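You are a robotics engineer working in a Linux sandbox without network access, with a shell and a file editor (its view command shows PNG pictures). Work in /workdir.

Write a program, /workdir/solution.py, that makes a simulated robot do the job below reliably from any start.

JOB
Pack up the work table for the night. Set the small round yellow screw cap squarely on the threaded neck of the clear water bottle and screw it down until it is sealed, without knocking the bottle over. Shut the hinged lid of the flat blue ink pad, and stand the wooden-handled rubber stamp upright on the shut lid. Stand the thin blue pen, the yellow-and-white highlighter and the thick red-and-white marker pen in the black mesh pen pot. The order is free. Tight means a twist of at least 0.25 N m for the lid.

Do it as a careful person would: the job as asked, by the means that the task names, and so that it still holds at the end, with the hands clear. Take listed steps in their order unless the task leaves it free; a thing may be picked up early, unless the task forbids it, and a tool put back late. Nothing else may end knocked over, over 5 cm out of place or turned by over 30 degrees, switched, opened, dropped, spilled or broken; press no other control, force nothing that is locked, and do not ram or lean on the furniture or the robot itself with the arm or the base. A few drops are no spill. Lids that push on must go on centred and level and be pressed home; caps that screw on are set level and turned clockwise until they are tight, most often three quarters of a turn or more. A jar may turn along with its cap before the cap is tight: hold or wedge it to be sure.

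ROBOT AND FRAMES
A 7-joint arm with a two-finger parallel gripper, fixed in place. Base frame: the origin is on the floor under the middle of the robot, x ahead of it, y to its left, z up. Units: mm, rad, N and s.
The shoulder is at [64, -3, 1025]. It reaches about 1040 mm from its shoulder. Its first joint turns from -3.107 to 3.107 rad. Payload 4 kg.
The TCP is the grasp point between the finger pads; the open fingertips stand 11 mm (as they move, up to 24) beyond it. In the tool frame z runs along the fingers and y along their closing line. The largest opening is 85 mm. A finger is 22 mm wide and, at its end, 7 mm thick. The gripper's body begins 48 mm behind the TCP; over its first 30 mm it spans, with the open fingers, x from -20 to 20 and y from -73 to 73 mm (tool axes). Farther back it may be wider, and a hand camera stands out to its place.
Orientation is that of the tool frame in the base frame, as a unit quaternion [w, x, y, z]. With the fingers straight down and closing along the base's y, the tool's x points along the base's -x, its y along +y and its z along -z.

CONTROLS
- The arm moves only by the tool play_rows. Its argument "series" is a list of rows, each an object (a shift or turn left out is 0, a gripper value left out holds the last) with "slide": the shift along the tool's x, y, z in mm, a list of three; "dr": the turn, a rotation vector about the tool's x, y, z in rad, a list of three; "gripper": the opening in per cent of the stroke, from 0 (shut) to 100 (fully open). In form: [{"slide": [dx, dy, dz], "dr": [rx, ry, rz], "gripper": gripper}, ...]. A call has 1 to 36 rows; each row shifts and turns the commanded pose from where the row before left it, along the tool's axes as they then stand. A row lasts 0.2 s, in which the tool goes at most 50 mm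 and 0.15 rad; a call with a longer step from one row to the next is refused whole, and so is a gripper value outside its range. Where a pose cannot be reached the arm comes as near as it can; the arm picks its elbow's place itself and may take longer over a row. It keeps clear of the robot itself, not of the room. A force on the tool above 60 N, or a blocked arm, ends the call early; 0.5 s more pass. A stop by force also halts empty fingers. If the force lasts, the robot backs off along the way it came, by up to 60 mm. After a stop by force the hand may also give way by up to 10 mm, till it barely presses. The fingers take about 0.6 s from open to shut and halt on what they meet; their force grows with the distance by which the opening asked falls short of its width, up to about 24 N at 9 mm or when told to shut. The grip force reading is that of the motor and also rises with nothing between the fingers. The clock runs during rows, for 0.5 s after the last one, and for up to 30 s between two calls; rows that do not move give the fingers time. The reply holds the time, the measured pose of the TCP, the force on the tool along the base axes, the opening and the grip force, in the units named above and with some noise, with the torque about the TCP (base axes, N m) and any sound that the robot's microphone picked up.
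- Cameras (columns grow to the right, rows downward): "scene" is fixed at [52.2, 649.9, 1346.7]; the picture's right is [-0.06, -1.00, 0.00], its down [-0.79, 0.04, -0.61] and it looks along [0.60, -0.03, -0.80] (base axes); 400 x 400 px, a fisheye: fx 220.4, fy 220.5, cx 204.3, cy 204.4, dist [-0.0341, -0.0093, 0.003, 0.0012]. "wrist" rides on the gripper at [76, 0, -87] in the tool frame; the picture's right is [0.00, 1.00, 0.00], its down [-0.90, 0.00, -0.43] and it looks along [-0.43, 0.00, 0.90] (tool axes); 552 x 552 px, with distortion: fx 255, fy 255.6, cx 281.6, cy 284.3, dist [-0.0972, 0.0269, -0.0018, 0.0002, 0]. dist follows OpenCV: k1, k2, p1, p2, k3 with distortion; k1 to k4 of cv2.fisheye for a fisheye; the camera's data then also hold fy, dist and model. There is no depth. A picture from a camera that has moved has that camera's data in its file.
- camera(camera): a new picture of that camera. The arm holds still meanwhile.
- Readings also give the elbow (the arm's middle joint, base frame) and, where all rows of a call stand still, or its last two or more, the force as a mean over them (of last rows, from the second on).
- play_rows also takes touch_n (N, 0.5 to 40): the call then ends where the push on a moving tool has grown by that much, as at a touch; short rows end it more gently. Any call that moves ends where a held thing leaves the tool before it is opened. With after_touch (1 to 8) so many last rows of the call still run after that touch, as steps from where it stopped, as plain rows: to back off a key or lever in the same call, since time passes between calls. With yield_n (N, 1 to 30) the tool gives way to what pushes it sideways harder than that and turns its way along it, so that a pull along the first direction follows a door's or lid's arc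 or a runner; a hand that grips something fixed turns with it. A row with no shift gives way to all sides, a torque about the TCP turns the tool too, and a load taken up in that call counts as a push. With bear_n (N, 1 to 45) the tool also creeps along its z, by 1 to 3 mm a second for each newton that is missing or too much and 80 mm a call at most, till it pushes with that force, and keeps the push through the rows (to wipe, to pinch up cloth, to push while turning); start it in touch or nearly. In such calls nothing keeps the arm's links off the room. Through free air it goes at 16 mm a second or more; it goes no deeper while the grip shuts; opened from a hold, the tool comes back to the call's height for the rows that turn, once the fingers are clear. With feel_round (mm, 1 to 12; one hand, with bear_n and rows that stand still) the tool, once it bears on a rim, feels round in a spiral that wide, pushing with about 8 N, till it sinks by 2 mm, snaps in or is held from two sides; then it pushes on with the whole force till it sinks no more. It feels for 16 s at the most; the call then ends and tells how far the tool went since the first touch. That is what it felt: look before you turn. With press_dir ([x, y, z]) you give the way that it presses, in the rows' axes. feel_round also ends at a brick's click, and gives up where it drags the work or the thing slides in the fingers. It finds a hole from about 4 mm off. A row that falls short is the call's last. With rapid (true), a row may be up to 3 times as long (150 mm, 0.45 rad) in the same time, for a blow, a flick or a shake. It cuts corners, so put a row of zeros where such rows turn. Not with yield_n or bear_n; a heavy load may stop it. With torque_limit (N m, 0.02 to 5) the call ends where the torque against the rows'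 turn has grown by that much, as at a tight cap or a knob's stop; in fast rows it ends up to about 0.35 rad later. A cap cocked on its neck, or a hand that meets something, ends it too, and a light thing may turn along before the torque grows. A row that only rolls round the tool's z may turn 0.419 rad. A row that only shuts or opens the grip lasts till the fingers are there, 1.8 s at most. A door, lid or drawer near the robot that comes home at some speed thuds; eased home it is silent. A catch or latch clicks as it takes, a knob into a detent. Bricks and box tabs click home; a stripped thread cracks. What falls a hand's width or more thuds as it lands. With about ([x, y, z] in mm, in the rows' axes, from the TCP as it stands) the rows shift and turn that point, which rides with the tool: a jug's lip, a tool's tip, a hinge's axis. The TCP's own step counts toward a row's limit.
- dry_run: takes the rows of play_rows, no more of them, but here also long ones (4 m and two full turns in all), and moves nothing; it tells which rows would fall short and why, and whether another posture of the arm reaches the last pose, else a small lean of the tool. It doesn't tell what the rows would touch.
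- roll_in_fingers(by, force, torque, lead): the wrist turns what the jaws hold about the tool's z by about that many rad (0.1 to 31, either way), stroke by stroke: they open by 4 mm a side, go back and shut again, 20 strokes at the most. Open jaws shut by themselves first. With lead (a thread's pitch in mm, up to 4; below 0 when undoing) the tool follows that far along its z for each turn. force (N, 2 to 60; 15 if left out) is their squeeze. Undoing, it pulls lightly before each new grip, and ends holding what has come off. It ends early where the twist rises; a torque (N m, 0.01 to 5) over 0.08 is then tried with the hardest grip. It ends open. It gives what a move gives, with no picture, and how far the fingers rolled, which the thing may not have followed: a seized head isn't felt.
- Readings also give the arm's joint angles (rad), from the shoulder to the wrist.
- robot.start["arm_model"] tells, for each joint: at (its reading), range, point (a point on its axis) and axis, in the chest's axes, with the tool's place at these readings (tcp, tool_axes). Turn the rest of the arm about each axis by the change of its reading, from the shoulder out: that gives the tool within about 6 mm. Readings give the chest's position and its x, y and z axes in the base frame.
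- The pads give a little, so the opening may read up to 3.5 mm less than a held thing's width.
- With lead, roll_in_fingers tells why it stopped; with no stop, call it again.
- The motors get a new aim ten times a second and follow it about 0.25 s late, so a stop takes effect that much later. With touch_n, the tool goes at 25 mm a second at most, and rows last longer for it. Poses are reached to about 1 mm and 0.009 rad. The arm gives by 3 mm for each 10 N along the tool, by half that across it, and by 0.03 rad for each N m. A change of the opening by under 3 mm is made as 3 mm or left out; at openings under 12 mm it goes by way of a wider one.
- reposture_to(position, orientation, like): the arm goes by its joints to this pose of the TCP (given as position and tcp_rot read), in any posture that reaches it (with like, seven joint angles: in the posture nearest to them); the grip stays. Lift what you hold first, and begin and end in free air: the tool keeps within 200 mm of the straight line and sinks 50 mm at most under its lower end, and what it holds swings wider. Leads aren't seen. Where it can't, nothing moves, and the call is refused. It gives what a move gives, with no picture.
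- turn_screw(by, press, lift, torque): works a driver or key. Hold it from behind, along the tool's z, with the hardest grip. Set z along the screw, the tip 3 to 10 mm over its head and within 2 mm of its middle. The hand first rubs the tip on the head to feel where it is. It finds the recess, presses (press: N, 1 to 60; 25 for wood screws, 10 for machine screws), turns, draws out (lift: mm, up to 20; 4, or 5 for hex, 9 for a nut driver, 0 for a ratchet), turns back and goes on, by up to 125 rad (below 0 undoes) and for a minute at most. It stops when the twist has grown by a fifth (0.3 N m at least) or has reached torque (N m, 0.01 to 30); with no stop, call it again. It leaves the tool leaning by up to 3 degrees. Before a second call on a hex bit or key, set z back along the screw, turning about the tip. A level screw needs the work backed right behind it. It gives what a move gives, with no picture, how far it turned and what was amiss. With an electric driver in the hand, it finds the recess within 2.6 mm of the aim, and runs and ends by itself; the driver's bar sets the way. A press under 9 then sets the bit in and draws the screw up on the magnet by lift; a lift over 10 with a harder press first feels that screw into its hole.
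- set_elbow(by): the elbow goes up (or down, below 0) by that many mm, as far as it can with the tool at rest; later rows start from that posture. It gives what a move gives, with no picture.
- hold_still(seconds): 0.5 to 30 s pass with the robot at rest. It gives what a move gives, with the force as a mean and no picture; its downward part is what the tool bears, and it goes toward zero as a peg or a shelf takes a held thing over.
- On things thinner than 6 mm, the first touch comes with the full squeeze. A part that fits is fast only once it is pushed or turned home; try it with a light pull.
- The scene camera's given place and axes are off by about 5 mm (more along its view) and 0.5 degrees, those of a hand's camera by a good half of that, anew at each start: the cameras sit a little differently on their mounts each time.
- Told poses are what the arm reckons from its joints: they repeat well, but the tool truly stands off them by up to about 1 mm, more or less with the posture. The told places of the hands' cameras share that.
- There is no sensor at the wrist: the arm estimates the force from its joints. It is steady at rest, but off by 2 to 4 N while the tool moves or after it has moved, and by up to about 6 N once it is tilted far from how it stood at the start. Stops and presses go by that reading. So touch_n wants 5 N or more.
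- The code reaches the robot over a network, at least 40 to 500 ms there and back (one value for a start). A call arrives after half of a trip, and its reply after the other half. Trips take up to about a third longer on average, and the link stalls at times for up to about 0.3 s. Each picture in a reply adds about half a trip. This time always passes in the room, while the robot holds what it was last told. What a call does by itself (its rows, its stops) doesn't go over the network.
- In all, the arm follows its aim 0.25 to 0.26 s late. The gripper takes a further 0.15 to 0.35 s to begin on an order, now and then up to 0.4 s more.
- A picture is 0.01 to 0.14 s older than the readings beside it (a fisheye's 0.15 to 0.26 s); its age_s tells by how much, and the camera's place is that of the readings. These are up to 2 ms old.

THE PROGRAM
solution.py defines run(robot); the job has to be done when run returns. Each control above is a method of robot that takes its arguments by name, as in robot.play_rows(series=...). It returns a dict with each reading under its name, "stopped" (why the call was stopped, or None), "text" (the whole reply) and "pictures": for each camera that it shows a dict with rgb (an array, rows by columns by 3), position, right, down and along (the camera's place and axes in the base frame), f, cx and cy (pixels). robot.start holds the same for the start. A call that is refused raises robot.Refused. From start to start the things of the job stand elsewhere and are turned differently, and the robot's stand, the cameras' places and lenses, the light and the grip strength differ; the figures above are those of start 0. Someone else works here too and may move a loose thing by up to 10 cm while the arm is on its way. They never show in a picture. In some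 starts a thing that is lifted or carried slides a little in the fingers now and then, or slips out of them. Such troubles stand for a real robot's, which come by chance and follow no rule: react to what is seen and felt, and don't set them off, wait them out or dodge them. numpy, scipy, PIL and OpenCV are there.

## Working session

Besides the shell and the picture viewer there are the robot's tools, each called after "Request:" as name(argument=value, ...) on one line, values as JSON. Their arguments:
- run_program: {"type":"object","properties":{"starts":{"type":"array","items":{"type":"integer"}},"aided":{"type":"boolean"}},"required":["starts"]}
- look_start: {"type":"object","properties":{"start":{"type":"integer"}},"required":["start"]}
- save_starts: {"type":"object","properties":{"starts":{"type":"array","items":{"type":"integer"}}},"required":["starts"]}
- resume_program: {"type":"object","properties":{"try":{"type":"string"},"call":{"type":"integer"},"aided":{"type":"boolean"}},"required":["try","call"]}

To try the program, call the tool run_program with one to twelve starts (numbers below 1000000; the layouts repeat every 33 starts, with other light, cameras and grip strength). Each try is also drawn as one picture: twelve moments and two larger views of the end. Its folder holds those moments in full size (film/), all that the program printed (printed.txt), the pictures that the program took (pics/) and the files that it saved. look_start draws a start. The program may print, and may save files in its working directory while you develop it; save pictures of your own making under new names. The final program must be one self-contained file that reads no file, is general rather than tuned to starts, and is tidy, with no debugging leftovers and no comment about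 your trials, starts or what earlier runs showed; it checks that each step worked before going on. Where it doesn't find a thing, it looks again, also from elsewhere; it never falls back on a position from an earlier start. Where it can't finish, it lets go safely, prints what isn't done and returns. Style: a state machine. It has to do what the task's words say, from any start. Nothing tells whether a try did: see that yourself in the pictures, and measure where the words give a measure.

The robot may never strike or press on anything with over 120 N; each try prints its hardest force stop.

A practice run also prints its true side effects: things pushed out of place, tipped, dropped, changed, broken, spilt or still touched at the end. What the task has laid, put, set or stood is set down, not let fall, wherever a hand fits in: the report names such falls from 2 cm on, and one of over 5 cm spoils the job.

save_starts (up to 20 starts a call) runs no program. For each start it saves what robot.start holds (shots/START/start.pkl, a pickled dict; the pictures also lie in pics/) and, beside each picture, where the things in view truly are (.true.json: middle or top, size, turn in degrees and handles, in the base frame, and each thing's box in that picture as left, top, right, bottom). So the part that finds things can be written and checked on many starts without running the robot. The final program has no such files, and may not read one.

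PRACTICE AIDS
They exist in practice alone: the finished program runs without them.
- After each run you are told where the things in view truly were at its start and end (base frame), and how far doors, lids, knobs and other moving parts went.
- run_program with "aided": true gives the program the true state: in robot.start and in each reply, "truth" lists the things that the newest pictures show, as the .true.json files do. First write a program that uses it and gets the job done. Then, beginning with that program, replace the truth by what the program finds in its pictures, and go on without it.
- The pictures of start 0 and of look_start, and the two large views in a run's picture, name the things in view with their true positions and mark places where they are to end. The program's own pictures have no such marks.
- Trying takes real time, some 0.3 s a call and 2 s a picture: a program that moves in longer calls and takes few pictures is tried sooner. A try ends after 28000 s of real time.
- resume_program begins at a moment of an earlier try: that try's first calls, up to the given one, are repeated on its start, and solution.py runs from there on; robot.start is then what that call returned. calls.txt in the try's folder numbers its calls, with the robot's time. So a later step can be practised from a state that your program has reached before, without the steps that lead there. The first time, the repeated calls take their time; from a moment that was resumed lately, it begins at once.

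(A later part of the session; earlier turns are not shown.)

View /workdir/pics/m.png

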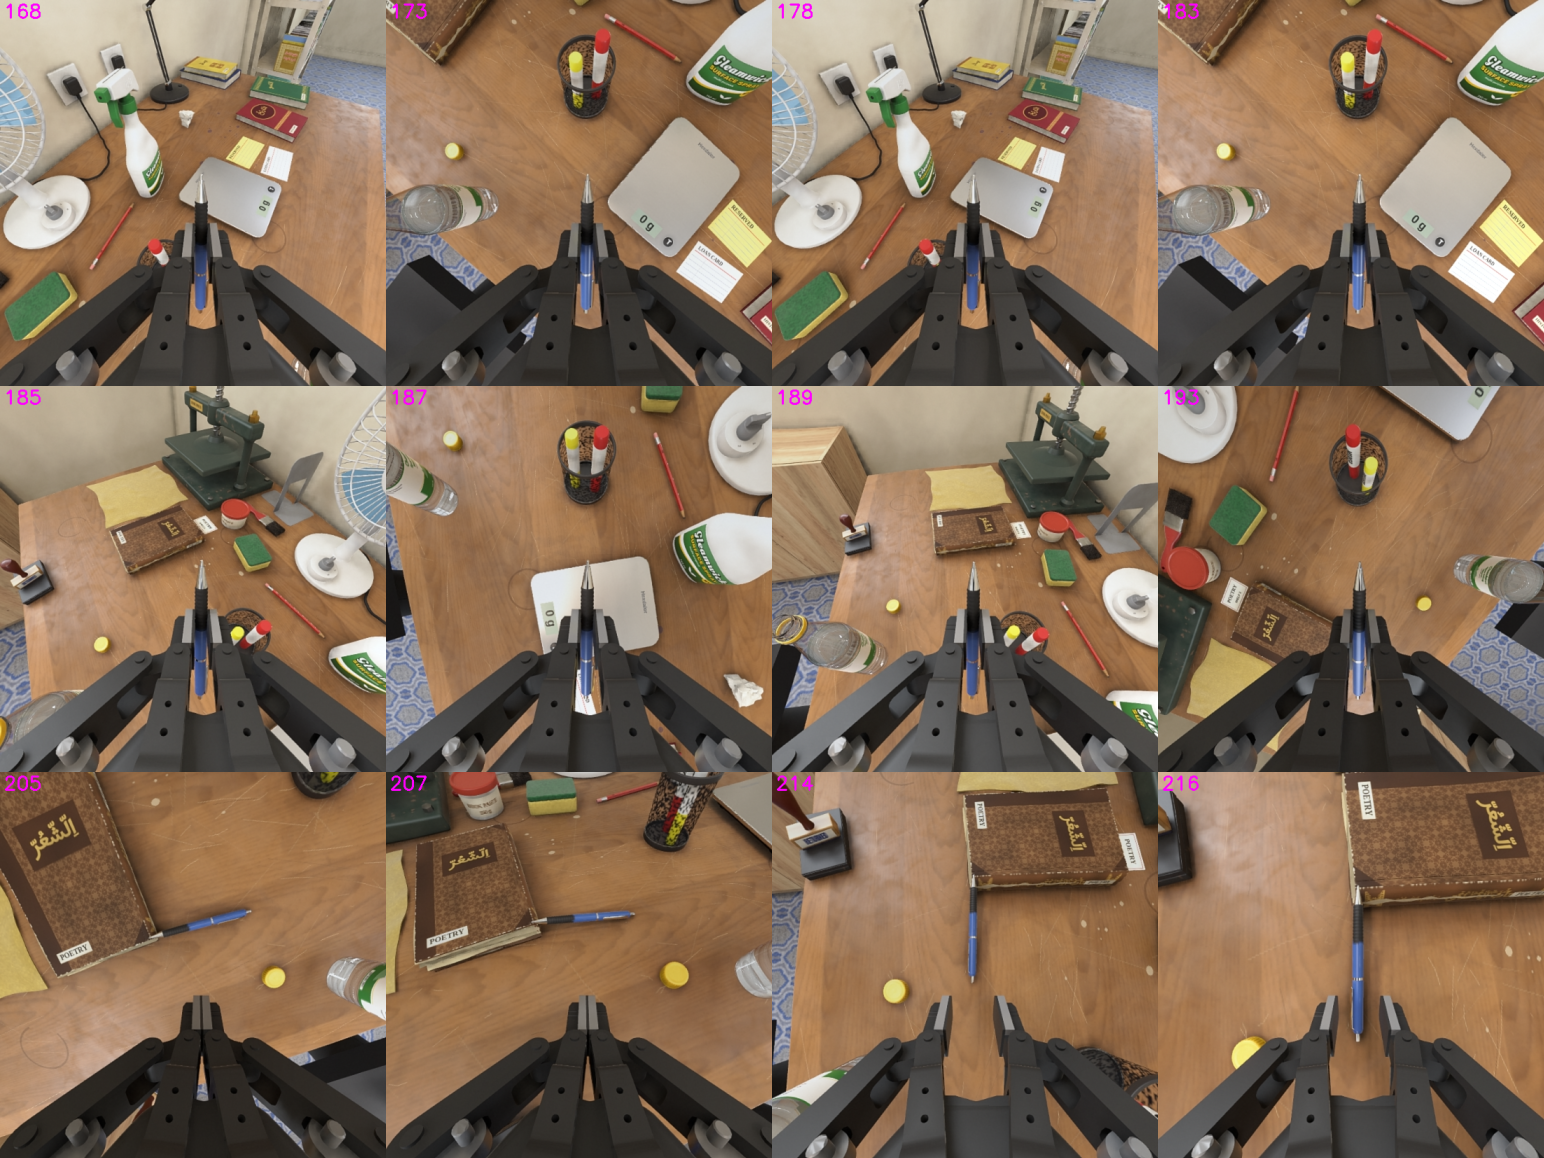

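```bash
cd /workdir && sed -n 1,125p src/30_planner.py; grep -n "def aimed" -A8 src/10_geometry.py
```

```text
# ---------------------------------------------------------------------------- keeping clear

CLUTTER_HEIGHT = 35.0
UNSEEN_HEIGHT = 320.0
POSSIBLE_SHIFT = 100.0
SWIVELS = (0.0, -0.7, 0.7)
NO_LOAD = np.zeros((0, 4))


def finger_balls(width):
    """Balls (x, y, z, radius in tool axes) that cover the fingers and their links."""
    tip, half = fingertip(width), width / 2
    one = [(-6, half + 4, tip - 5, 5.5), (6, half + 4, tip - 5, 5.5), (0, half + 5, tip - 18, 11),
           (0, half + 12, tip - 38, 15), (0, half / 2 + 33, -45, 18), (0, 52, -68, 20)]
    return np.array([(x, side * y, z, r) for x, y, z, r in one for side in (-1, 1)])


BODY_BALLS = np.array([(0, 0, -72, 26), (0, 0, -105, 44), (0, 0, -145, 58), (0, 0, -190, 52),
                       (0, 0, -235, 48), (0, 0, -275, 48), (0, 0, -310, 52), (52, 0, -100, 18),
                       (80, -22, -98, 20), (80, 0, -98, 20), (80, 22, -98, 20)], float)


@dataclass
class Plan:
    """A way of doing a step: the poses to go through in straight lines, and the posture to begin in."""
    poses: list
    cost: float = 0.0
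    detail: object = None
    posture: np.ndarray = None
    room: float = 0.0


class Planner:
    """Chooses postures and joint-space routes that keep the arm off the things on the table."""

    def __init__(self, kinematics, table):
        self.kinematics = kinematics
        self.table = table
        self.front, self.fence = 0.0, 820.0
        self.random = np.random.default_rng(0)

    def balls(self, q, width, load):
        """The balls of the fingers and their load, then those of the hand's body and the forearm."""
        tcp, tool, joints, _ = self.kinematics.forward(q)
        hand = np.vstack([finger_balls(width), load, BODY_BALLS])
        centres = tcp[:, None] + hand[:, :3] @ np.swapaxes(tool, 1, 2)
        shares = np.array([0.2, 0.4, 0.6, 0.8, 1.0])[:, None]
        forearm = joints[:, None, 5] + shares * (joints[:, None, 3] - joints[:, None, 5])
        return np.hstack([centres, forearm]), np.r_[hand[:, 3], [50.0] * 5], len(hand) - len(BODY_BALLS)

    def room(self, q, width, load, posts, travelling=False):
        """The least gap, in each posture, to the upright cylinders in posts (x, y, radius, top).

        Low clutter counts too; the fingers may come down among it, except while travelling.
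        Towards the fence, behind all of the job's things, there may be tall clutter.
        """
        centres, radii, fingers = self.balls(q, width, load)
        gaps = centres[..., 2] - radii - self.table - CLUTTER_HEIGHT
        if not travelling:
            gaps[:, :fingers] = np.inf
        gaps[:, fingers:] += 0.0 if travelling else 10.0
        gaps = np.minimum(gaps, np.maximum((self.fence - centres[..., 0] - radii) / 3.0,
                                           centres[..., 2] - radii - self.table - UNSEEN_HEIGHT))
        for x, y, radius, top in posts:
            beside = np.hypot(centres[..., 0] - x, centres[..., 1] - y) - radius
            above = centres[..., 2] - top
            outside = np.hypot(np.maximum(beside, 0.0), np.maximum(above, 0.0))
            gaps = np.minimum(gaps, outside + np.minimum(np.maximum(beside, above), 0.0) - radii)
        return gaps.min(1)

    def rank(self, plans, width, posts, load=NO_LOAD, q_now=None, least_room=4.0):
        """The plans that can be carried out, with their postures, the best first. A load should stay over the table."""
        if not plans:
            return []
        swivel = np.tile(SWIVELS, len(plans))
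        which = np.repeat(np.arange(len(plans)), len(SWIVELS))
        length = max(len(plan.poses) for plan in plans)
        paths = [plan.poses + plan.poses[-1:] * (length - len(plan.poses)) for plan in plans]
        p = np.array([[pose.p for pose in path] for path in paths])
        R = np.array([[pose.R for pose in path] for path in paths])
        first, good = self.kinematics.postures(p[which, 0], R[which, 0], swivel)
        q, room, strain = first, np.full(len(first), np.inf), np.zeros(len(first))
        for i in range(length):
            which, first, q, room, strain = (part[good] for part in (which, first, q, room, strain))
            if not len(q):
                return []
            q, good = self.kinematics.solve(p[which, i], R[which, i], q, 4)
            room = np.minimum(room, self.room(q, width, load, posts))
            good &= (room > least_room) & (q[:, 5] > 0.3)
            near_limit = np.maximum(np.abs(q) - self.kinematics.limits[:, 1] + 0.45, 0.0).sum(1)
            near_singular = np.maximum(0.6 - q[:, [3, 5]], 0.0).sum(1)
            strain = np.maximum(strain, 3.0 * near_limit + 2.0 * near_singular)
        cost = strain + 0.5 * np.abs(first[:, 2]) + 4.0 * np.exp(-room / 15.0)
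        if len(load):
            cost += np.maximum(self.front - p[which, :, 0].min(1), 0.0) / 30.0
        if q_now is not None:
            cost += 0.25 * np.abs(first - q_now).max(1)
        ranked = [replace(plans[which[i]], cost=plans[which[i]].cost + cost[i], posture=first[i], room=room[i])
                  for i in np.flatnonzero(good)]
        return sorted(ranked, key=lambda plan: plan.cost)

    def lifted(self, q, by):
        """A posture like q with the hand higher, drawn in as far as the arm's reach demands."""
        pose = self.kinematics.pose(q)
        inward = np.outer(np.arange(0.0, 201.0, 40.0), -level(bearing(pose.p)))
        count = len(inward)
        found, good = self.kinematics.solve(pose.p + by * UP + inward, np.tile(pose.R, (count, 1, 1)),
                                            np.tile(q, (count, 1)), 12, keep_elbow=True)
        good &= self.regular(found)
        return found[np.argmax(good)] if good.any() else None

    def way_out(self, q, width, load, posts):
        """The straight shift, up or back along the hand, that leads from a tight place to the most room."""
        pose = self.kinematics.pose(q)
        shifts = np.array([up * UP - back * pose.R[:, 2] for up in (0.0, 30.0, 60.0) for back in (0.0, 30.0, 60.0)])
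        found, rooms = np.tile(q, (len(shifts), 1)), []
        for share in (0.0, 0.3, 0.6, 1.0):
            found, good = self.kinematics.solve(pose.p + share * shifts, np.tile(pose.R, (len(shifts), 1, 1)), found, 6)
            rooms.append(np.where(good, self.room(found, width, load, posts, travelling=True), -np.inf))
        return shifts[np.argmax(np.where(np.min(rooms, 0) > rooms[0] - 1.0, np.minimum(rooms[-1], 40.0), -np.inf))]

    @staticmethod
    def regular(q):
        """Whether the elbow and the wrist are bent enough for the arm to find each posture."""
        return (q[:, 3] > 0.45) & (q[:, 5] > 0.5)
39:def aimed(heading, tilt=0.0):
40-    """Fingers down, the camera on the side of heading, the tips leaning that way by tilt."""
41-    upright = np.column_stack([level(heading), level(heading - math.pi / 2), -UP])
42-    return upright @ turn([0.0, tilt, 0.0])
43-
44-
45-@dataclass(frozen=True)
46-class Pose:
47-    p: np.ndarray
```

```bash
cd /workdir && wc -l src/* && cat src/80_job.py
```

```text
    28 src/00_head.py
    90 src/10_geometry.py
   215 src/20_arm.py
   177 src/30_planner.py
   149 src/40_camera.py
   127 src/50_things.py
   204 src/60_finding.py
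   377 src/70_scene.py
   780 src/80_job.py
  2147 total
# ---------------------------------------------------------------------------- ways to handle the things

PEN_GRIPS = (114.0, 102.0, 85.0, 65.0, 45.0, 25.0)
FLIP_TILT = 0.95
NUDGES = (75.0, 30.0)


def grasps(seen):
    """Ways to grip a loose thing as it rests: each a cost, and poses of the hand that all hold it alike."""
    form, origin, axis = seen.form, seen.pose.p, seen.pose.R[:, 2]
    tip = fingertip(form.width)
    if form is STAMP:
        for tilt in (0.0, 0.25, 0.45, 0.65, 0.85, -0.4):
            yield 3.0 * abs(tilt), [Pose.putting((0.0, 0.0, 6.0), origin, aimed(heading, tilt)) for heading in HEADINGS]
    elif form in (CAP, OPEN_CAP):
        for tilt in (0.0, 0.25, 0.4, 0.55, 0.7, FLIP_TILT, -0.3, -0.55):
            inset = FINGER_HALF_WIDTH * max(1.0 - abs(tilt) / 0.7, 0.1)
            point = ((inset - FINGER_HALF_WIDTH) * np.sign(tilt), 0.0, tip)
            place = at_height(origin, seen.support + 1.5 + inset * math.sin(abs(tilt)))
            yield 8.0 * abs(tilt) + 4.0 * (tilt < 0.0), [Pose.putting(point, place, aimed(heading, tilt))
                                                         for heading in HEADINGS]
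    elif form is CAP_ON_EDGE:
        for side, tilt in itertools.product((1.0, -1.0), (FLIP_TILT, 0.0, 0.45, -0.45)):
            point = (6.0, 0.0, tip) if tilt == FLIP_TILT else (0.0, 0.0, tip - 8.0)
            yield 4.0 - 3.0 * side - tilt, [Pose.putting(point, origin - 2.0 * side * axis,
                                                         aimed(bearing(-side * axis), tilt))]
    elif form in PENS:
        for grip, end, tilt in itertools.product(PEN_GRIPS, (-1.0, 1.0), (0.0, 0.3, 0.45, 0.6, 0.85, -0.4)):
            if end * axis[2] < 0.4:
                cost = (PEN_GRIPS[0] - grip) / 6.0 + 0.5 * ((end > 0) != (form is THIN_PEN)) + 3.0 * abs(tilt - 0.45)
                place = origin + (form.radius - grip) * end * axis - (form.rest - 1.0) * UP
                yield cost, [Pose.putting((-FINGER_HALF_WIDTH * np.sign(tilt), 0.0, tip), place,
                                          aimed(bearing(end * axis), tilt))]
    else:
        for side, tilt in itertools.product((1.0, -1.0), (-0.65, -0.45, -0.25, 0.0, 0.45, 0.65, 0.85, 1.0)):
            depth = (form.rest - 1.5 - FINGER_HALF_WIDTH * abs(math.sin(tilt))) / math.cos(tilt)
            yield 2.0 * abs(tilt + 0.6 if side > 0 else tilt - 0.85) + (side < 0), [
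                Pose.putting((0.0, 0.0, tip - depth), origin, aimed(bearing(side * axis), tilt))]


def pick_path(grasp):
    return [grasp.backed(110.0), grasp.raised(28.0), grasp, grasp.raised(30.0), grasp.raised(30.0).backed(60.0)]


def centring_paths(grasp, cap):
    """Paths that first grip the cap at right angles to the grasp that lifts it, leaning alike or from above."""
    above = Pose.putting((0.0, 0.0, fingertip(CAP.width)), cap - 5.0 * UP, aimed(bearing(grasp.R[:, 0])))
    for along, side in itertools.product((grasp, above), (-1.0, 1.0)):
        across, half = (along.swung(side * share * math.pi * UP, cap) for share in (0.5, 0.25))
        yield [*pick_path(across)[:3], half, along, *pick_path(grasp)[2:]]


def stroke(middle, about, span):
    """The poses of one clockwise stroke about an upright axis, with middle halfway through."""
    return [middle.swung(-angle * UP, about) for angle in np.linspace(-span / 2, span / 2, 3 + int(span / 0.7))]


def looks_at_neck(neck, R):
    """Three poses over the neck that differ by quarter turns about the hand's axis; the last has orientation R."""
    look = Pose.putting((0.0, 0.0, 92.0), neck, R)
    return [look.swung(share * math.pi * R[:, 2], look.p) for share in (1.0, 0.5, 0.0)]


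def lid_ways(scene):
    """Come down behind the lid with shut fingers, and follow it round its hinge; press a fallen lid in its middle."""
    seen = scene.known[PAD]
    opened, lever = (seen.lid, 58.0) if seen.form is PAD and seen.lid > 0.3 else (0.0, LID_REACH / 2)
    tip = box((-FINGER_HALF_WIDTH, FINGER_HALF_WIDTH), (-7.5, 7.5), (fingertip(0.0) - 12.0, fingertip(0.0)))
    back = seen.pose.carrying(lid_pose(min(opened, math.pi / 2))).R[:, 2]
    plans, angles = [], np.linspace(opened, 0.0, 2 + int(3.0 * opened))
    for quarter, tilt in itertools.product(np.arange(0.0, 4.0, 0.5), (0.0, -0.25, 0.25, -0.5, 0.5, 0.7)):
        heading = seen.heading + quarter * math.pi / 2
        R, arc = aimed(heading, tilt), []
        for angle in angles:
            lid = seen.pose.carrying(lid_pose(angle))
            pose = Pose.putting((0.0, 0.0, fingertip(0.0)), lid.to_base((0.0, -lever, 0.0)), R)
            arc.append(pose.shifted((LID_THICKNESS - lid.to_tool(pose.to_base(tip))[:, 2].min()) * lid.R[:, 2]))
        over_lid = max(R[:, 2] @ back, 0.0)
        behind = arc[0].shifted((16.0 + 25.0 * over_lid) * back)
        look = Pose.putting(HAND_CAMERA, seen.pose.p + 250.0 * UP - 150.0 * math.tan(tilt) * level(heading), R)
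        cost = 2.0 * abs(tilt) + 4.0 * over_lid + quarter % 1.0 + 1.2 * max(level(heading) @ back, 0.0)
        plans.append(Plan([look, behind.raised(45.0), behind, *arc], cost, angles))
    return plans


def stamp_ways(scene, hold):
    """Look at the pad past the stamp, then come down on its middle."""
    plans, tilt = [], np.clip(hold.numbers[2], -0.3, 0.3)
    for heading in HEADINGS:
        stand = hold.setting(scene.place(PAD, PAD_HEIGHT + STAMP.rest), heading)
        camera = scene.place(PAD) - 290.0 * aimed(heading, tilt + 0.1)[:, 2]
        look = Pose.putting(HAND_CAMERA, camera, aimed(heading, tilt))
        above = stand.raised(30.0)
        plans.append(Plan([look, look.towards(above, 0.5), above, stand, stand.backed(70.0)]))
    return plans


def pen_standing(scene, hold, heading):
    """The hand's pose with the pen on the middle of the pot's floor, and how far the fingers are then too low."""
    middle = hold.setting(scene.place(POT, POT_FLOOR + hold.form.radius), heading, (0.0, math.pi))
    return middle, max(scene.table + POT_RIM + 4.0 - lowest_tip(middle, hold.form.width), 0.0)


def pen_ways(scene, hold):
    """Lower the pen into a free part of the pot, the fingers staying above its rim; fill it from the far side."""
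    fingers, plans = np.vstack([finger_balls(hold.form.width + opened) for opened in (0.0, 12.0)]), []
    spots = np.array([share * (POT_INSIDE - hold.form.width / 2 - 9.0) * level(angle)
                      for share in (0.5, 1.0) for angle in HEADINGS])

    def crowding(balls, scale):
        gaps = np.linalg.norm((spots[:, None] + balls[:, :3])[..., None, :2] - scene.in_pot, axis=3) - balls[:, 3:]
        return np.exp(-gaps.min(axis=(1, 2), initial=40.0) / scale)

    for heading in HEADINGS:
        middle, short = pen_standing(scene, hold, heading)
        if short > 12.0:
            return []
        hand = np.column_stack([middle.to_base(fingers[:, :3]) - scene.place(POT), fingers[:, 3]])
        costs = (6.0 * crowding(np.array([(0.0, 0.0, 0.0, hold.form.width / 2)]), 4.0)
                 + 3.0 * crowding(hand[hand[:, 2] - hand[:, 3] < PEN_TOPS], 4.0) - 0.02 * spots @ middle.R[:, 2])
        spot = spots[np.argmin(costs)]
        stand = middle.shifted(spot + short * UP)
        above = stand.raised(150.0)
        for side in (-1.0, 1.0):
            look = above.swung(-math.copysign(0.55, above.R[2, 0]) * above.R[:, 1], above.p)
            look = look.shifted(75.0 * side * above.R[:, 1])
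            plans.append(Plan([look, above, stand.raised(75.0), stand, stand.backed(60.0)],
                              min(costs.min(), 10.0), (heading, spot)))
    return plans


def cap_ways(scene, hold):
    """Look at the neck from two sides, then come down on it and turn as far as the arm can."""
    seat, plans = scene.place(BOTTLE, CAP_SEAT + CAP.rest), []
    for heading, span in itertools.product(HEADINGS, (3.8, 1.8, 0.8)):
        poses = stroke(hold.setting(seat, heading), seat, span)
        plans.append(Plan([*looks_at_neck(scene.place(BOTTLE, BOTTLE.rest), poses[0].R), poses[0].raised(25.0), *poses],
                          1.0 / span, span))
    return plans


def likeliest_seat(misses, doubt):
    """Where to try the cap next, from where it should sit, after it met the rim at these offsets.

    If it has not slid in the fingers as supposed, it should sit at the offset doubt.
    """
    step, clearance = 0.2, 0.8
    offsets = np.dstack(np.meshgrid(*[np.arange(-5.0, 5.1, step)] * 2, [0.0]))

    def distances(offset):
        return np.linalg.norm((offsets - offset)[..., :2], axis=2)

    belief = np.exp(-distances(0.0)) + 0.4 * bool(misses) * np.exp(-distances(doubt))
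    for miss in misses:
        belief *= 1.0 - 0.9 * np.exp(-(distances(miss) / clearance) ** 4)
    return offsets.reshape(-1, 3)[np.argmax(gaussian_filter(belief, 0.55 / step))]


def palm_ways(scene):
    """Press on the cap with the palm, flat or, at arm's length, with its edge; then turn."""
    top, plans = scene.place(BOTTLE, SEALED_TOP), []
    tilts_and_spans = ((0.0, 2.0), (0.0, 0.9), (0.3, 0.9), (0.45, 0.9), (0.6, 0.9))
    for heading, (tilt, span) in itertools.product(HEADINGS, tilts_and_spans):
        if DEV.get("tilt", tilt) != tilt: continue  #DEV
        point = PALM - (PALM_HALF_WIDTH * (tilt > 0.0), 0.0, 0.0)
        poses = stroke(Pose.putting(point, top, aimed(heading, tilt)), top, span)
        plans.append(Plan([*looks_at_neck(top, poses[0].R), poses[0].raised(15.0), *poses],
                          8.0 * tilt + 2.0 / span, (point, span)))
    return plans


def table_ways(scene, hold, form):
    """Set the thing down in this form, where it was taken or where a loose thing lay at first.

    If its form stays the same, the aim is a handier place: another one, with much room round it.
    A thing that lies has to end turned so that its best grasp can be reached.
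    """
    plans, from_table = [], hold.origin[2] < scene.table + hold.form.rest + 4.0
    places = [place for place in scene.free_places if all(apart(place, lost) > 100.0 for lost in scene.lost.values())]
    for place in places + ([hold.origin] if from_table else []):
        cost = apart(place, hold.origin) / 100.0
        if form is hold.form:
            room = min(gap([(*place[:2], 0.0)], scene.posts()), 200.0)
            cost = 20.0 + 5.0 * (cost < 0.4) - room / 100.0 + scene.planner.random.uniform(0.0, 1.0)
        for heading in HEADINGS:
            stand = hold.setting(at_height(place, scene.table + form.rest), heading, (form.pitch, -form.pitch))
            short = max(scene.table + 1.0 - lowest_tip(stand, form.width), 0.0)
            stand = stand.raised(short)
            if short < 8.0:
                plans.append(Plan([stand.raised(35.0), stand, stand.raised(35.0).backed(50.0)], cost, form))
    if form.headings > 1:
        picks = []
        for i, plan in enumerate(plans):
            _, best = min(grasps(hold.left_at(plan.poses[1], form, scene.table)), key=lambda group: group[0])
            picks.append(Plan(pick_path(best[0]), detail=i))
        handy = {pick.detail for pick in scene.planner.rank(picks, form.width + 21.0, scene.posts(), least_room=10.0)}
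        plans = [replace(plan, cost=plan.cost + 8.0 * (i not in handy)) for i, plan in enumerate(plans)]
    return plans


def righting_ways(scene, hold):
    """Set a thing that has fallen over down a quarter turn nearer to upright."""
    return table_ways(scene, hold, RIGHTED[hold.form]) if hold.form in RIGHTED else []


def nudge_ways(scene, thing):
    """Push a thing that cannot be gripped where it lies towards a place with more room, with the shut fingers."""
    seen, others = scene.known[thing], scene.posts([thing])
    own, plans = np.array(seen.form.posts_at(seen.pose)), []
    tip = fingertip(0.0)
    for direction, length, point in itertools.product(HEADINGS, NUDGES, (own[[0, -1]] + own.mean(0)) / 2):
        ahead = level(direction)
        gaps = [gap(own[:, :3] + distance * ahead, others) for distance in np.linspace(0.0, length, 8)]
        if min(gaps) < min(gaps[0], 15.0) - 3.0:
            continue
        behind = at_height(point, seen.support + 3.0)
        while gap([(*behind[:2], 17.0)], own) < 0.0:
            behind -= 3.0 * ahead
        end = seen.pose.p + length * ahead
        cost = (min(apart(end, place) for place in scene.free_places) - min(gaps[-1], 100.0)
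                + 2.0 * max(apart(end, scene.shoulder) - 560.0, 0.0)
                + 3.0 * max(scene.planner.front - end[0], 0.0)) / 25.0
        for heading, tilt in itertools.product(HEADINGS, (0.0, -0.3, 0.3, -0.55, 0.55, 0.85)):
            start = Pose.putting((-FINGER_HALF_WIDTH * np.sign(tilt), 0.0, tip), behind, aimed(heading, tilt))
            stop = start.shifted(length * ahead)
            poses = [start.backed(110.0), start.raised(45.0), start, start.towards(stop, 0.5), stop, stop.backed(60.0)]
            plans.append(Plan(poses, cost + 2.0 * abs(tilt) + abs(math.cos(heading - direction))))
    return plans


# ---------------------------------------------------------------------------- the job

TASKS = {PAD: "shutting the ink pad", STAMP: "standing the stamp on the pad",
         **{pen: f"standing the {pen.name} in the pot" for pen in PENS}, CAP: "sealing the bottle"}
GOALS = {PAD: PAD, CAP: BOTTLE, STAMP: PAD, **dict.fromkeys(PENS, POT)}
TRIES = 12
TIGHT = 0.25
PALM_FORCE, FULL_PALM_FORCE = 48.0, 51.0
GREATEST_CREEP = 8.0
THREAD_PITCH, THREAD_TURN = 4.0, 1.5 * math.pi
SEAT_TRIES = 28


class Job:
    """The state machine. Each state is a method that does one step, checks it and returns the next state.

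    survey -> choose -> shut_lid
                     -> pick -> set_cap -> screw_cap -> tighten_cap
                             -> set_stamp, stand_pen, or put_down (to turn it over or to grip it better)
                             -> nudge (where it cannot be gripped)
                     -> search (for a thing that is not where it was), recheck (when a task keeps failing)
                     -> review, when nothing is left to do
    Each branch leads back to choose; a Trouble in any state leads there by way of recover.
    """

    def __init__(self, robot):
        self.scene = Scene(robot)
        self.arm = self.scene.arm
        self.task = None
        self.retry = None
        self.done = set()
        self.failures = dict.fromkeys([None, *TASKS], 0)
        self.rechecks = dict.fromkeys(TASKS, 0)
        self.forms = {PAD: PAD, BOTTLE: BOTTLE, POT: POT}
        self.screwed = 0.0
        self.span = 0.0

    def run(self):
        state = self.survey
        while state:
            say("==", state.__name__, self.task.name if self.task else "")  #DEV
            try:
                state = state()
            except Trouble as trouble:
                print(f"Trouble with {TASKS.get(self.task, 'looking round')}: {trouble}.")
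< truncated lines 287-493 >
...hat the thing lies on, they touch that first, to learn its height.
        """
        arm, scene = self.arm, self.scene
        support = scene.known[self.task].support
        low = lowest_tip(grasp, self.task.width) < support + 4.0
        goal = grasp.raised(support - lowest_tip(grasp, arm.opening)) if low else grasp
        arm.move_exactly(grasp.raised(28.0))
        scene.confirm(self.task)
        touched = (arm.feel_to(goal.raised(7.0), force=7.0, step=5.0)
                   or arm.feel_to(goal.raised(-16.0 if low else 0.0), step=1.5))
        rise = arm.pose.p[2] - goal.p[2]
        say("came down", touched, rise, arm.force)  #DEV
        if rise > 5.0:
            scene.lose(self.task, goal.p)
            scene.clutter.note_touch(arm.pose.to_base(finger_balls(arm.opening)[:4, :3]))
            raise Trouble("a finger came down on something")
        if touched and low and abs(support - scene.table) < 0.1:
            scene.note_table(support + rise)
        elif touched and not low:
            rise += 3.0
        arm.move_exactly(grasp.raised(rise))
        return rise

    def grip(self):
        self.arm.shut()
        say("grip", self.arm.width, self.arm.force)  #DEV
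        if not -4.5 < self.arm.width - self.task.width < 3.5:
            self.scene.lose(self.task, self.arm.pose.p)
            raise Trouble("the fingers did not close on it squarely")

    def centre_cap(self, poses):
        """Grip the cap twice, at right angles, so that it ends centred in the hand both ways."""
        arm, scene = self.arm, self.scene
        self.grip()
        first = arm.pose
        arm.open_to(CAP.width + 18.0)
        for pose in poses[1:]:
            arm.move(pose)
        arm.move_exactly(poses[-1])
        self.grip()
        lines = np.array([first.R[:, 1], arm.pose.R[:, 1], UP])
        x, y, _ = np.linalg.solve(lines, np.sum(lines * [first.p, arm.pose.p, scene.known[CAP].pose.p], axis=1))
        scene.known[CAP] = replace(scene.known[CAP], x=x, y=y)

    def lower(self, stand, slack):
        """Lower the held thing until it touches, which has to be within slack of the pose stand."""
        arm = self.arm
        touched = arm.feel_to(stand.raised(8.0), step=5.0) or arm.feel_to(stand.raised(-20.0), step=1.5)
        say("lowered", touched, arm.pose.p - stand.p, arm.force)  #DEV
        if not touched or abs(arm.pose.p[2] - stand.p[2]) > slack:
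            raise Trouble("it did not touch down where it should")

    def release(self, away):
        """Let go of what stands on its support, and draw the hand away by this shift."""
        arm, scene = self.arm, self.scene
        scene.lose(self.task, arm.pose.to_base(scene.hold.pose.p))
        opening, scene.hold = scene.hold.form.width + 14.0, None
        arm.open_to(opening)
        arm.withdraw(away)

    def put_down(self):
        """Set the held thing on the table, nearer to upright if that can be done, to take it up again from there."""
        arm, scene, hold = self.arm, self.scene, self.scene.hold
        plan = scene.go(righting_ways(scene, hold) + table_ways(scene, hold, hold.form))
        self.lower(plan.poses[1], 20.0)
        left = hold.left_at(arm.pose, plan.detail, scene.table)
        self.release(40.0 * UP)
        scene.known[self.task] = left
        self.failures[self.task] += plan.detail is hold.form
        return self.choose

    def nudge(self):
        """Push the thing to where it can be gripped, and look for it there."""
        arm, scene, thing = self.arm, self.scene, self.task
        arm.shut()
        _, above, start, _, stop, _ = scene.go(nudge_ways(scene, thing), self.touched()).poses
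        arm.move(above)
        place = scene.place(thing)
        scene.lose(thing, place)
        if not arm.feel_to(start.raised(-20.0), step=2.0) or arm.pose.p[2] > start.p[2] + 3.0:
            raise Trouble("the fingers do not get down beside it")
        arm.withdraw(3.5 * UP, 2.0)
        arm.feel_to(arm.aim.shifted(stop.p - start.p), force=10.0, step=4.0)
        scene.lose(thing, place + arm.pose.p - start.p)
        arm.withdraw(0.1 * (start.p - stop.p))
        arm.withdraw(-60.0 * start.R[:, 2])
        self.failures[thing] += 1
        return self.choose

    # ---- the ink pad and the stamp

    def shut_lid(self):
        """Push the lid over bit by bit, seeing that the pad stays put while the felt is in sight; press it home."""
        arm, scene = self.arm, self.scene
        arm.shut()
        plan = scene.approach(PAD, lambda: lid_ways(scene), without=[PAD])
        _, above, behind, *arc = plan.poses
        arm.move(above)
        if arm.feel_to(behind, force=7.0, step=5.0):
            raise Trouble("the fingers came down on something")
        scene.confirm(PAD)
        arm.clicked = False
        for angle, pose in zip(plan.detail, arc[:-1]):
            if arm.feel_to(pose, force=15.0, step=5.0):
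                break
            if angle > 1.2:
                scene.known[PAD] = replace(scene.known[PAD], lid=angle)
                scene.confirm(PAD)
        arm.feel_to(arc[-1].raised(-8.0), step=2.0)
        for force in (20.0, 42.0):
            arm.bear(force, [arm.aim] * 8)
            say("lid pressed", arm.force, lowest_tip(arm.pose, 0.0) - scene.table, arm.clicked)  #DEV
            if arm.clicked:
                break
        height = lowest_tip(arm.pose, 0.0) - scene.table
        arm.withdraw(50.0 * UP)
        self.change_form(PAD, SHUT_PAD)
        if abs(height - PAD_HEIGHT) > 6.0 or not scene.track(PAD, [scene.overlook(scene.place(PAD), 260.0)]):
            scene.lose(PAD, scene.place(PAD))
            raise Trouble("the lid is not shut")
        return self.finish_task

    def set_stamp(self):
        arm, scene = self.arm, self.scene
        *_, above, stand, _ = scene.approach(PAD, lambda: stamp_ways(scene, scene.hold), without=[PAD]).poses
        arm.move_exactly(above)
        scene.confirm(PAD)
        self.lower(stand, 10.0)
        self.release(-70.0 * stand.R[:, 2])
        self.change_form(PAD, STAMPED_PAD)
        if not self.stamp_stands():
            raise Trouble("the stamp does not stand on the lid")
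        return self.finish_task

    def stamp_stands(self):
        """Look whether the stamp stands upright near the middle of the shut lid."""
        scene = self.scene
        views = scene.look_round(scene.place(PAD, 40.0), 250.0)
        scene.lose(STAMP, scene.place(PAD))
        if not scene.track(PAD, views):
            scene.lose(PAD, scene.place(PAD))
            return False
        return scene.accept(STAMP, search([STAMP], views, scene.table + PAD_HEIGHT, scene.place(PAD), 15.0))

    # ---- the pens

    def stand_pen(self):
        arm, scene = self.arm, self.scene
        plan = scene.approach(POT, lambda: pen_ways(scene, scene.hold), without=[POT])
        heading, spot = plan.detail
        arm.move(plan.poses[1])
        scene.photograph()
        middle, short = pen_standing(scene, scene.hold, heading)
        stand = middle.shifted(spot + short * UP)
        if short > 15.0 or stand.off(plan.poses[3])[1] > 0.25:
            raise Trouble("the pen has slid in the fingers")
        say("spot", spot, stand.R[:, 2], len(scene.in_pot))  #DEV
        arm.move(stand.raised(150.0))
        scene.in_pot = np.vstack([scene.in_pot, spot[:2]])
        self.lower(stand, 15.0)
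        scene.confirm(POT, 18.0)
        self.release(-60.0 * stand.R[:, 2])
        self.change_form(POT, FILLED_POT)
        if scene.missing_from_pot([self.task]):
            raise Trouble("the pen is not seen in the pot")
        return self.finish_task

    # ---- the cap

    def twisting(self, start, point, course):
        """Rows that turn the hand clockwise about a point of it and press that point down.

        The course lists (angle from start, force). Each row leads the hand by as much as the arm gives under
        that force, so that nothing pushes the bottle sideways.
        """
        shift, bend = self.scene.planner.kinematics.give(self.arm.q, point)
        turned_to = [(start.swung(-angle * UP, start.to_base(point)), force) for angle, force in course]
        return [Pose(pose.p - force * shift, turn(-force * bend) @ pose.R) for pose, force in turned_to]

    def set_cap(self):
        """Feel for the height of the neck's rim; then lower the cap on the neck, until it sinks past that height.

        For the first touch the cap is set off across the fingers' closing line, so that no fingertip meets the rim.
        """
        arm, scene = self.arm, self.scene
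        plan = scene.approach(BOTTLE, lambda: cap_ways(scene, scene.hold), without=[BOTTLE])
        scene.pinpoint(BOTTLE, plan.poses[:3])
        heading, self.span = bearing(plan.poses[4].R[:, 0]), plan.detail
        neck = scene.place(BOTTLE, NECK_TOP + CAP.rest)
        aside = scene.hold.setting(neck + 6.0 * level(heading), heading)
        arm.move(aside.raised(20.0))
        scene.photograph()
        self.lower(aside, 8.0)
        doubt = -aside.R @ scene.hold.note_touch(arm.pose.p[2] - aside.p[2])
        rim, misses = scene.hold.setting(neck, heading), []
        rim = rim.raised(arm.pose.p[2] - rim.p[2])
        while len(misses) < SEAT_TRIES:
            arm.withdraw(4.0 * UP, 3.0)
            arm.move_exactly(rim.raised(4.0).shifted(likeliest_seat(misses, doubt)), 5.0, within=0.6)
            touched = arm.feel_to(arm.aim.raised(-26.0), step=1.2)
            say("cap set", touched, arm.pose.p - rim.p, arm.force, rel_yaw(self))  #DEV
            if not touched:
                break
            if arm.pose.p[2] < rim.p[2] - 4.2:
                x, y, _ = arm.pose.to_base(scene.hold.pose.p)
                scene.known[BOTTLE] = replace(scene.known[BOTTLE], x=x, y=y)
                return self.screw_cap
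            misses.append(arm.pose.p - rim.p)
        raise Trouble("the cap does not sit on the neck")

    def screw_cap(self):
        """Start the cap on its thread with the fingers."""
        arm, scene = self.arm, self.scene
        start, point = arm.pose, scene.hold.pose.p
        course = [(0.0, 5.0), (0.0, 10.0)] + [(angle, 10.0) for angle in np.arange(0.0, self.span, 0.08)]
        rows = self.twisting(start, point, course + [(course[-1][0], force) for force in (5.0, 0.0)])
        arm.play([row.raised(-THREAD_PITCH * min(i * 0.08, self.span) / (2 * math.pi)) for i, row in enumerate(rows)])
        say("stroke", self.span, arm.pose.to_base(point) - scene.place(BOTTLE, CAP.rest), arm.force, rel_yaw(self))  #DEV
        self.screwed = self.span
        self.change_form(BOTTLE, CAPPED_BOTTLE)
        self.release(-60.0 * arm.pose.R[:, 2])
        return self.tighten_cap

    def tighten_cap(self):
        """Turn the cap with the palm, pressing so hard that the table holds the bottle until the cap is tight.

        The twist is reckoned from what is felt while the cap still runs free, or else from what is felt in the air.
        A bottle that turns along creeps over the table, so the strokes are counted.
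        """
        arm, scene = self.arm, self.scene
        arm.open_to(STROKE)
        plan = scene.approach(BOTTLE, lambda: palm_ways(scene), without=[BOTTLE])
        correction = scene.pinpoint(BOTTLE, plan.poses[:3])
        (point, span), look = plan.detail, plan.poses[2]
        top = first_top = scene.place(BOTTLE, SEALED_TOP)
        in_air, running, binding, twist = [], [], [], 0.0
        for _ in range(math.ceil((max(THREAD_TURN - self.screwed, 0.0) + 5.5) / span)):
            idle, felt, gain = self.palm_stroke(Pose.putting(point, top, look.R), point, span)
            self.screwed += span
            in_air.append(idle)
            (running if self.screwed < THREAD_TURN - 0.25 else binding).extend(felt)
            arm.move(look)
            arm.rest()
            if not scene.track(BOTTLE, [scene.photograph()]):
                scene.lose(BOTTLE, top)
                raise Trouble("the cap is not seen on the bottle")
            top = scene.place(BOTTLE, SEALED_TOP) + correction
            say("twist", len(binding), top, rel_yaw(self))  #DEV
            if len(binding) >= 12:
                twist = gain * (np.mean(binding[-12:]) - np.mean(running or in_air))
                if twist > TIGHT or apart(top, first_top) > GREATEST_CREEP:
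                    break
        if twist > TIGHT:
            print(f"The cap is tight: it holds a twist of {twist:.2f} N m.")
            return self.finish_task
        if twist > TIGHT / 2 or apart(top, first_top) > GREATEST_CREEP:
            print(f"The cap binds and takes the bottle along under the hardest press; twist at rest: {twist:.2f} N m.")
            return self.finish_task
        self.failures[CAP] += TRIES // 3
        raise Trouble("the twist on the cap stays too low")

    def palm_stroke(self, start, point, span):
        """One stroke of the palm. Return the twist felt in the air, those felt late in the stroke, and their gain.

        The arm keeps up the full force only while the hand moves; the twist is felt at rest, at a lesser one.
        The table's hold on the bottle is in proportion to the force, and so the gain is the ratio of the two.
        """
        arm = self.arm
        arm.move(start.backed(70.0))
        if arm.feel_to(start.raised(12.0), force=7.0, step=5.0):
            raise Trouble("a finger came down on something")
        arm.move_exactly(start.raised(12.0))
        arm.rest()
        idle = arm.twist(point)
        if not arm.feel_to(arm.aim.raised(-32.0), step=1.5) or abs(arm.pose.p[2] - start.p[2] + 2.0) > 7.0:
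            raise Trouble("the palm does not meet the cap as it should")
        start = start.raised(arm.pose.p[2] - start.p[2])
        steady = min(PALM_FORCE, GREATEST_LAG / np.linalg.norm(self.scene.planner.kinematics.give(arm.q, point)[0]))
        stops, twists = np.linspace(0.7 * span, 0.97 * span, round(3.0 * span)), []
        course = [*np.linspace((0.0, 0.0), (0.15 * span, steady), 11)[1:]]
        for angle in np.linspace(0.15 * span, stops[0], 1 + round(5.5 * span))[1:]:
            easing = not 0.3 * span < angle < stops[0]
            course.append((angle, (FULL_PALM_FORCE + steady) / 2 if easing else FULL_PALM_FORCE))
        course.append((stops[0] + 0.03, steady))
        for part in [course] + [[(angle, steady)] for angle in stops[1:]]:
            if arm.play(self.twisting(start, point, part)):
                break
            twists.append(arm.twist(point))
        else:
            say("palm", steady, arm.force, arm.pose.to_base(point) - start.to_base(point), idle, np.array(twists))  #DEV
            arm.play(self.twisting(start, point, np.linspace((stops[-1], steady), (span, 0.0), 9)[1:]))
        arm.withdraw(12.0 * UP, 5.0)
        arm.move(start.raised(12.0))
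        arm.move(start.backed(60.0))
        return idle, twists, FULL_PALM_FORCE / steady


def run(robot):
    Job(robot).run()
```

```bash
cd /workdir && cat src/50_things.py
```

```text
# ---------------------------------------------------------------------------- the things

def turned(*profile):
    """A convex round body about z, from (height, radius) pairs."""
    angles = np.linspace(0.0, 2 * math.pi, 20, endpoint=False)
    return np.array([(radius * math.cos(a), radius * math.sin(a), z) for z, radius in profile for a in angles])


def hoop(inner, outer, bottom, top):
    """A ring about z, as convex pieces."""
    corners = np.stack([turned((z, radius)) for radius in (inner, outer) for z in (bottom, top)], 1)
    return list(np.hstack([corners, np.roll(corners, 1, 0)]))


@dataclass(frozen=True, eq=False)
class Thing:
    """A thing in one of the forms in which it can rest. Its origin is in the part that is searched for."""
    name: str
    pieces: list        # (colour, convex piece) pairs that pictures are compared with; the main colour comes first
    bulk: np.ndarray    # (x, y, z, radius): balls that cover a loose thing, or else tops of upright cylinders
    rest: float         # the height of its origin over what it rests on
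    radius: float       # half its largest extent
    sure: float         # the least agreement with the pictures that counts as finding it
    width: float = 0.0  # its width between the fingers, if it is a loose thing
    headings: int = 1   # in how many headings it is searched for
    pitch: float = 0.0  # how far it is turned from upright

    def at(self, pose):
        return [(colour, pose.to_base(piece)) for colour, piece in self.pieces]

    def posts_at(self, pose):
        """Upright cylinders (x, y, radius, top) that the hand keeps off."""
        centres, radii = pose.to_base(self.bulk[:, :3]), self.bulk[:, 3]
        return list(np.column_stack([centres[:, :2], radii, centres[:, 2] + radii * (self.width > 0.0)]))


def upright(name, rest, pieces, bulk, **more):
    """A thing whose pieces and bulk are given from its foot up."""
    return Thing(name, [(colour, piece - rest * UP) for colour, piece in pieces],
                 np.array(bulk, float) - (0.0, 0.0, rest, 0.0), rest, **more)


def lying_pen(name, length, radius, sure, *bands):
    along = np.linspace(radius - length / 2, length / 2 - radius, 8)
    return Thing(name, [(colour, turned((start, radius), (end, radius))) for colour, start, end in bands],
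                 np.array([(0.0, 0.0, z, radius + 1.0) for z in along]), radius, length / 2, sure,
                 width=2 * radius, headings=36, pitch=-math.pi / 2)


NECK_TOP, CAP_SEAT, SEALED_TOP = 213.0, 207.0, 217.0
POT_INSIDE, POT_FLOOR, POT_RIM, PEN_TOPS = 36.0, 7.0, 98.0, 150.0
PAD_HEIGHT = 15.5
HINGE, LID_REACH, LID_THICKNESS = np.array([0.0, 36.0, 0.0]), 72.0, 6.5

CAP = upright("cap", 6.5, [("yellow", turned((0.0, 16.0), (11.5, 16.0), (13.0, 14.5)))],
              [(x, y, 6.5, 8.0) for x in (-7, 7) for y in (-7, 7)], radius=16.0, sure=0.8, width=32.0)
OPEN_CAP = replace(CAP, pitch=-math.pi)
CAP_ON_EDGE = replace(CAP, pitch=-math.pi / 2, rest=16.0, headings=18)

BOTTLE = upright("bottle", 199.0, [("yellow", piece) for piece in hoop(14.0, 16.3, 196.7, 201.7)],
                 [(0, 0, 170, 33), (0, 0, 190, 25), (0, 0, 220, 17)], radius=33.0, sure=0.3)
CAPPED_BOTTLE = upright("bottle", 212.0, [("yellow", turned((196.7, 16.3), (201.7, 16.3))),
                                          ("yellow", turned((205.0, 16.0), (216.5, 16.0), (218.0, 14.5)))],
                        [(0, 0, 170, 33), (0, 0, 190, 25), (0, 0, 220, 17)], radius=33.0, sure=0.7)

POT = upright("pen pot", 5.0, [("black", piece) for piece in [turned((0.0, 39.0), (POT_FLOOR, 39.0)),
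                                                             *hoop(POT_INSIDE, 40.5, POT_RIM - 5.0, POT_RIM)]],
              [(0, 0, POT_RIM, 41)], radius=41.0, sure=0.48)
FILLED_POT = replace(POT, sure=0.34)

STAMP = upright("stamp", 62.0, [("maroon", turned((20.0, 6.5), (40.0, 6.5))),
                                ("maroon", turned((38.0, 6.5), (52.0, 11.5), (63.0, 13.6), (70.0, 12.0), (75.0, 6.0)))],
                [(0, 0, 62, 14), (0, 0, 38, 10), *((x, y, 11, 15) for x in (-16, 16) for y in (-16, 16))],
                radius=37.0, sure=0.6, width=28.0)
LYING_STAMP = replace(STAMP, pitch=-math.pi / 2, rest=13.6, radius=45.0, headings=24)
STAMP_ON_END = replace(LYING_STAMP, pitch=LYING_STAMP.pitch - 0.38)

PAD_BULK = [(x, y, PAD_HEIGHT, 23) for x in (-38, 0, 38) for y in (-19, 19)]
SHUT_PAD = upright("ink pad", 9.0, [("grey", box((-55.0, 55.0), (-36.0, 36.0), (0.0, PAD_HEIGHT)))],
                   PAD_BULK, radius=66.0, sure=0.6, headings=36)
STAMPED_PAD = replace(SHUT_PAD, sure=0.38)
PAD = upright("ink pad", 9.0, [("blue", box((-50.3, 50.3), (-31.0, 31.0), (10.0,))),
                               ("black", box((-55.0, 55.0), (-36.0, 36.0), (0.0, 8.0)))],
              PAD_BULK + [(x, 52, 82, 20) for x in (-42, -14, 14, 42)], radius=66.0, sure=0.55, headings=36)

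MARKER = lying_pen("marker pen", 134.0, 9.0, 0.5, ("red", -67.0, -51.0), ("white", -51.0, 13.0), ("red", 13.0, 67.0))
HIGHLIGHTER = lying_pen("highlighter", 121.0, 8.5, 0.5,
                        ("yellow", -60.5, -45.0), ("white", -45.0, 11.0), ("yellow", 11.0, 60.5))
THIN_PEN = lying_pen("thin pen", 142.0, 5.0, 0.42, ("blue", -62.0, 22.0), ("black", 22.0, 54.0))
PENS = (MARKER, HIGHLIGHTER, THIN_PEN)

FORMS = {CAP: [CAP, CAP_ON_EDGE], STAMP: [STAMP, LYING_STAMP, STAMP_ON_END], PAD: [PAD, SHUT_PAD],
         BOTTLE: [BOTTLE, CAPPED_BOTTLE]}
RIGHTED = {OPEN_CAP: CAP_ON_EDGE, CAP_ON_EDGE: CAP, LYING_STAMP: STAMP, STAMP_ON_END: STAMP}


def lid_pose(angle):
    """The axes of the pad's lid when it is open by angle: from the hinge, -y runs along it and z out of its back."""
    return Pose(HINGE, turn([-angle, 0.0, 0.0]))


@dataclass(frozen=True)
class Sighting:
    """How a thing rests, and how well its shape suits the pictures there."""
    form: Thing
    x: float
    y: float
    support: float
    heading: float = 0.0
    pitch: float = 0.0
    lid: float = 0.0
    agreement: float = 0.0

    @property
    def pose(self):
        return Pose(np.array([self.x, self.y, self.support + self.form.rest]),
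                    turn(self.heading * UP) @ turn([0.0, self.form.pitch + self.pitch, 0.0]))

    def pieces(self):
        pose = self.pose
        pieces = self.form.at(pose)
        if self.form is PAD:
            lid = box((-55.0, 55.0), (-LID_REACH, 0.0), (0.0, LID_THICKNESS))
            pieces.append(("black", pose.carrying(lid_pose(self.lid)).to_base(lid)))
        return pieces
```

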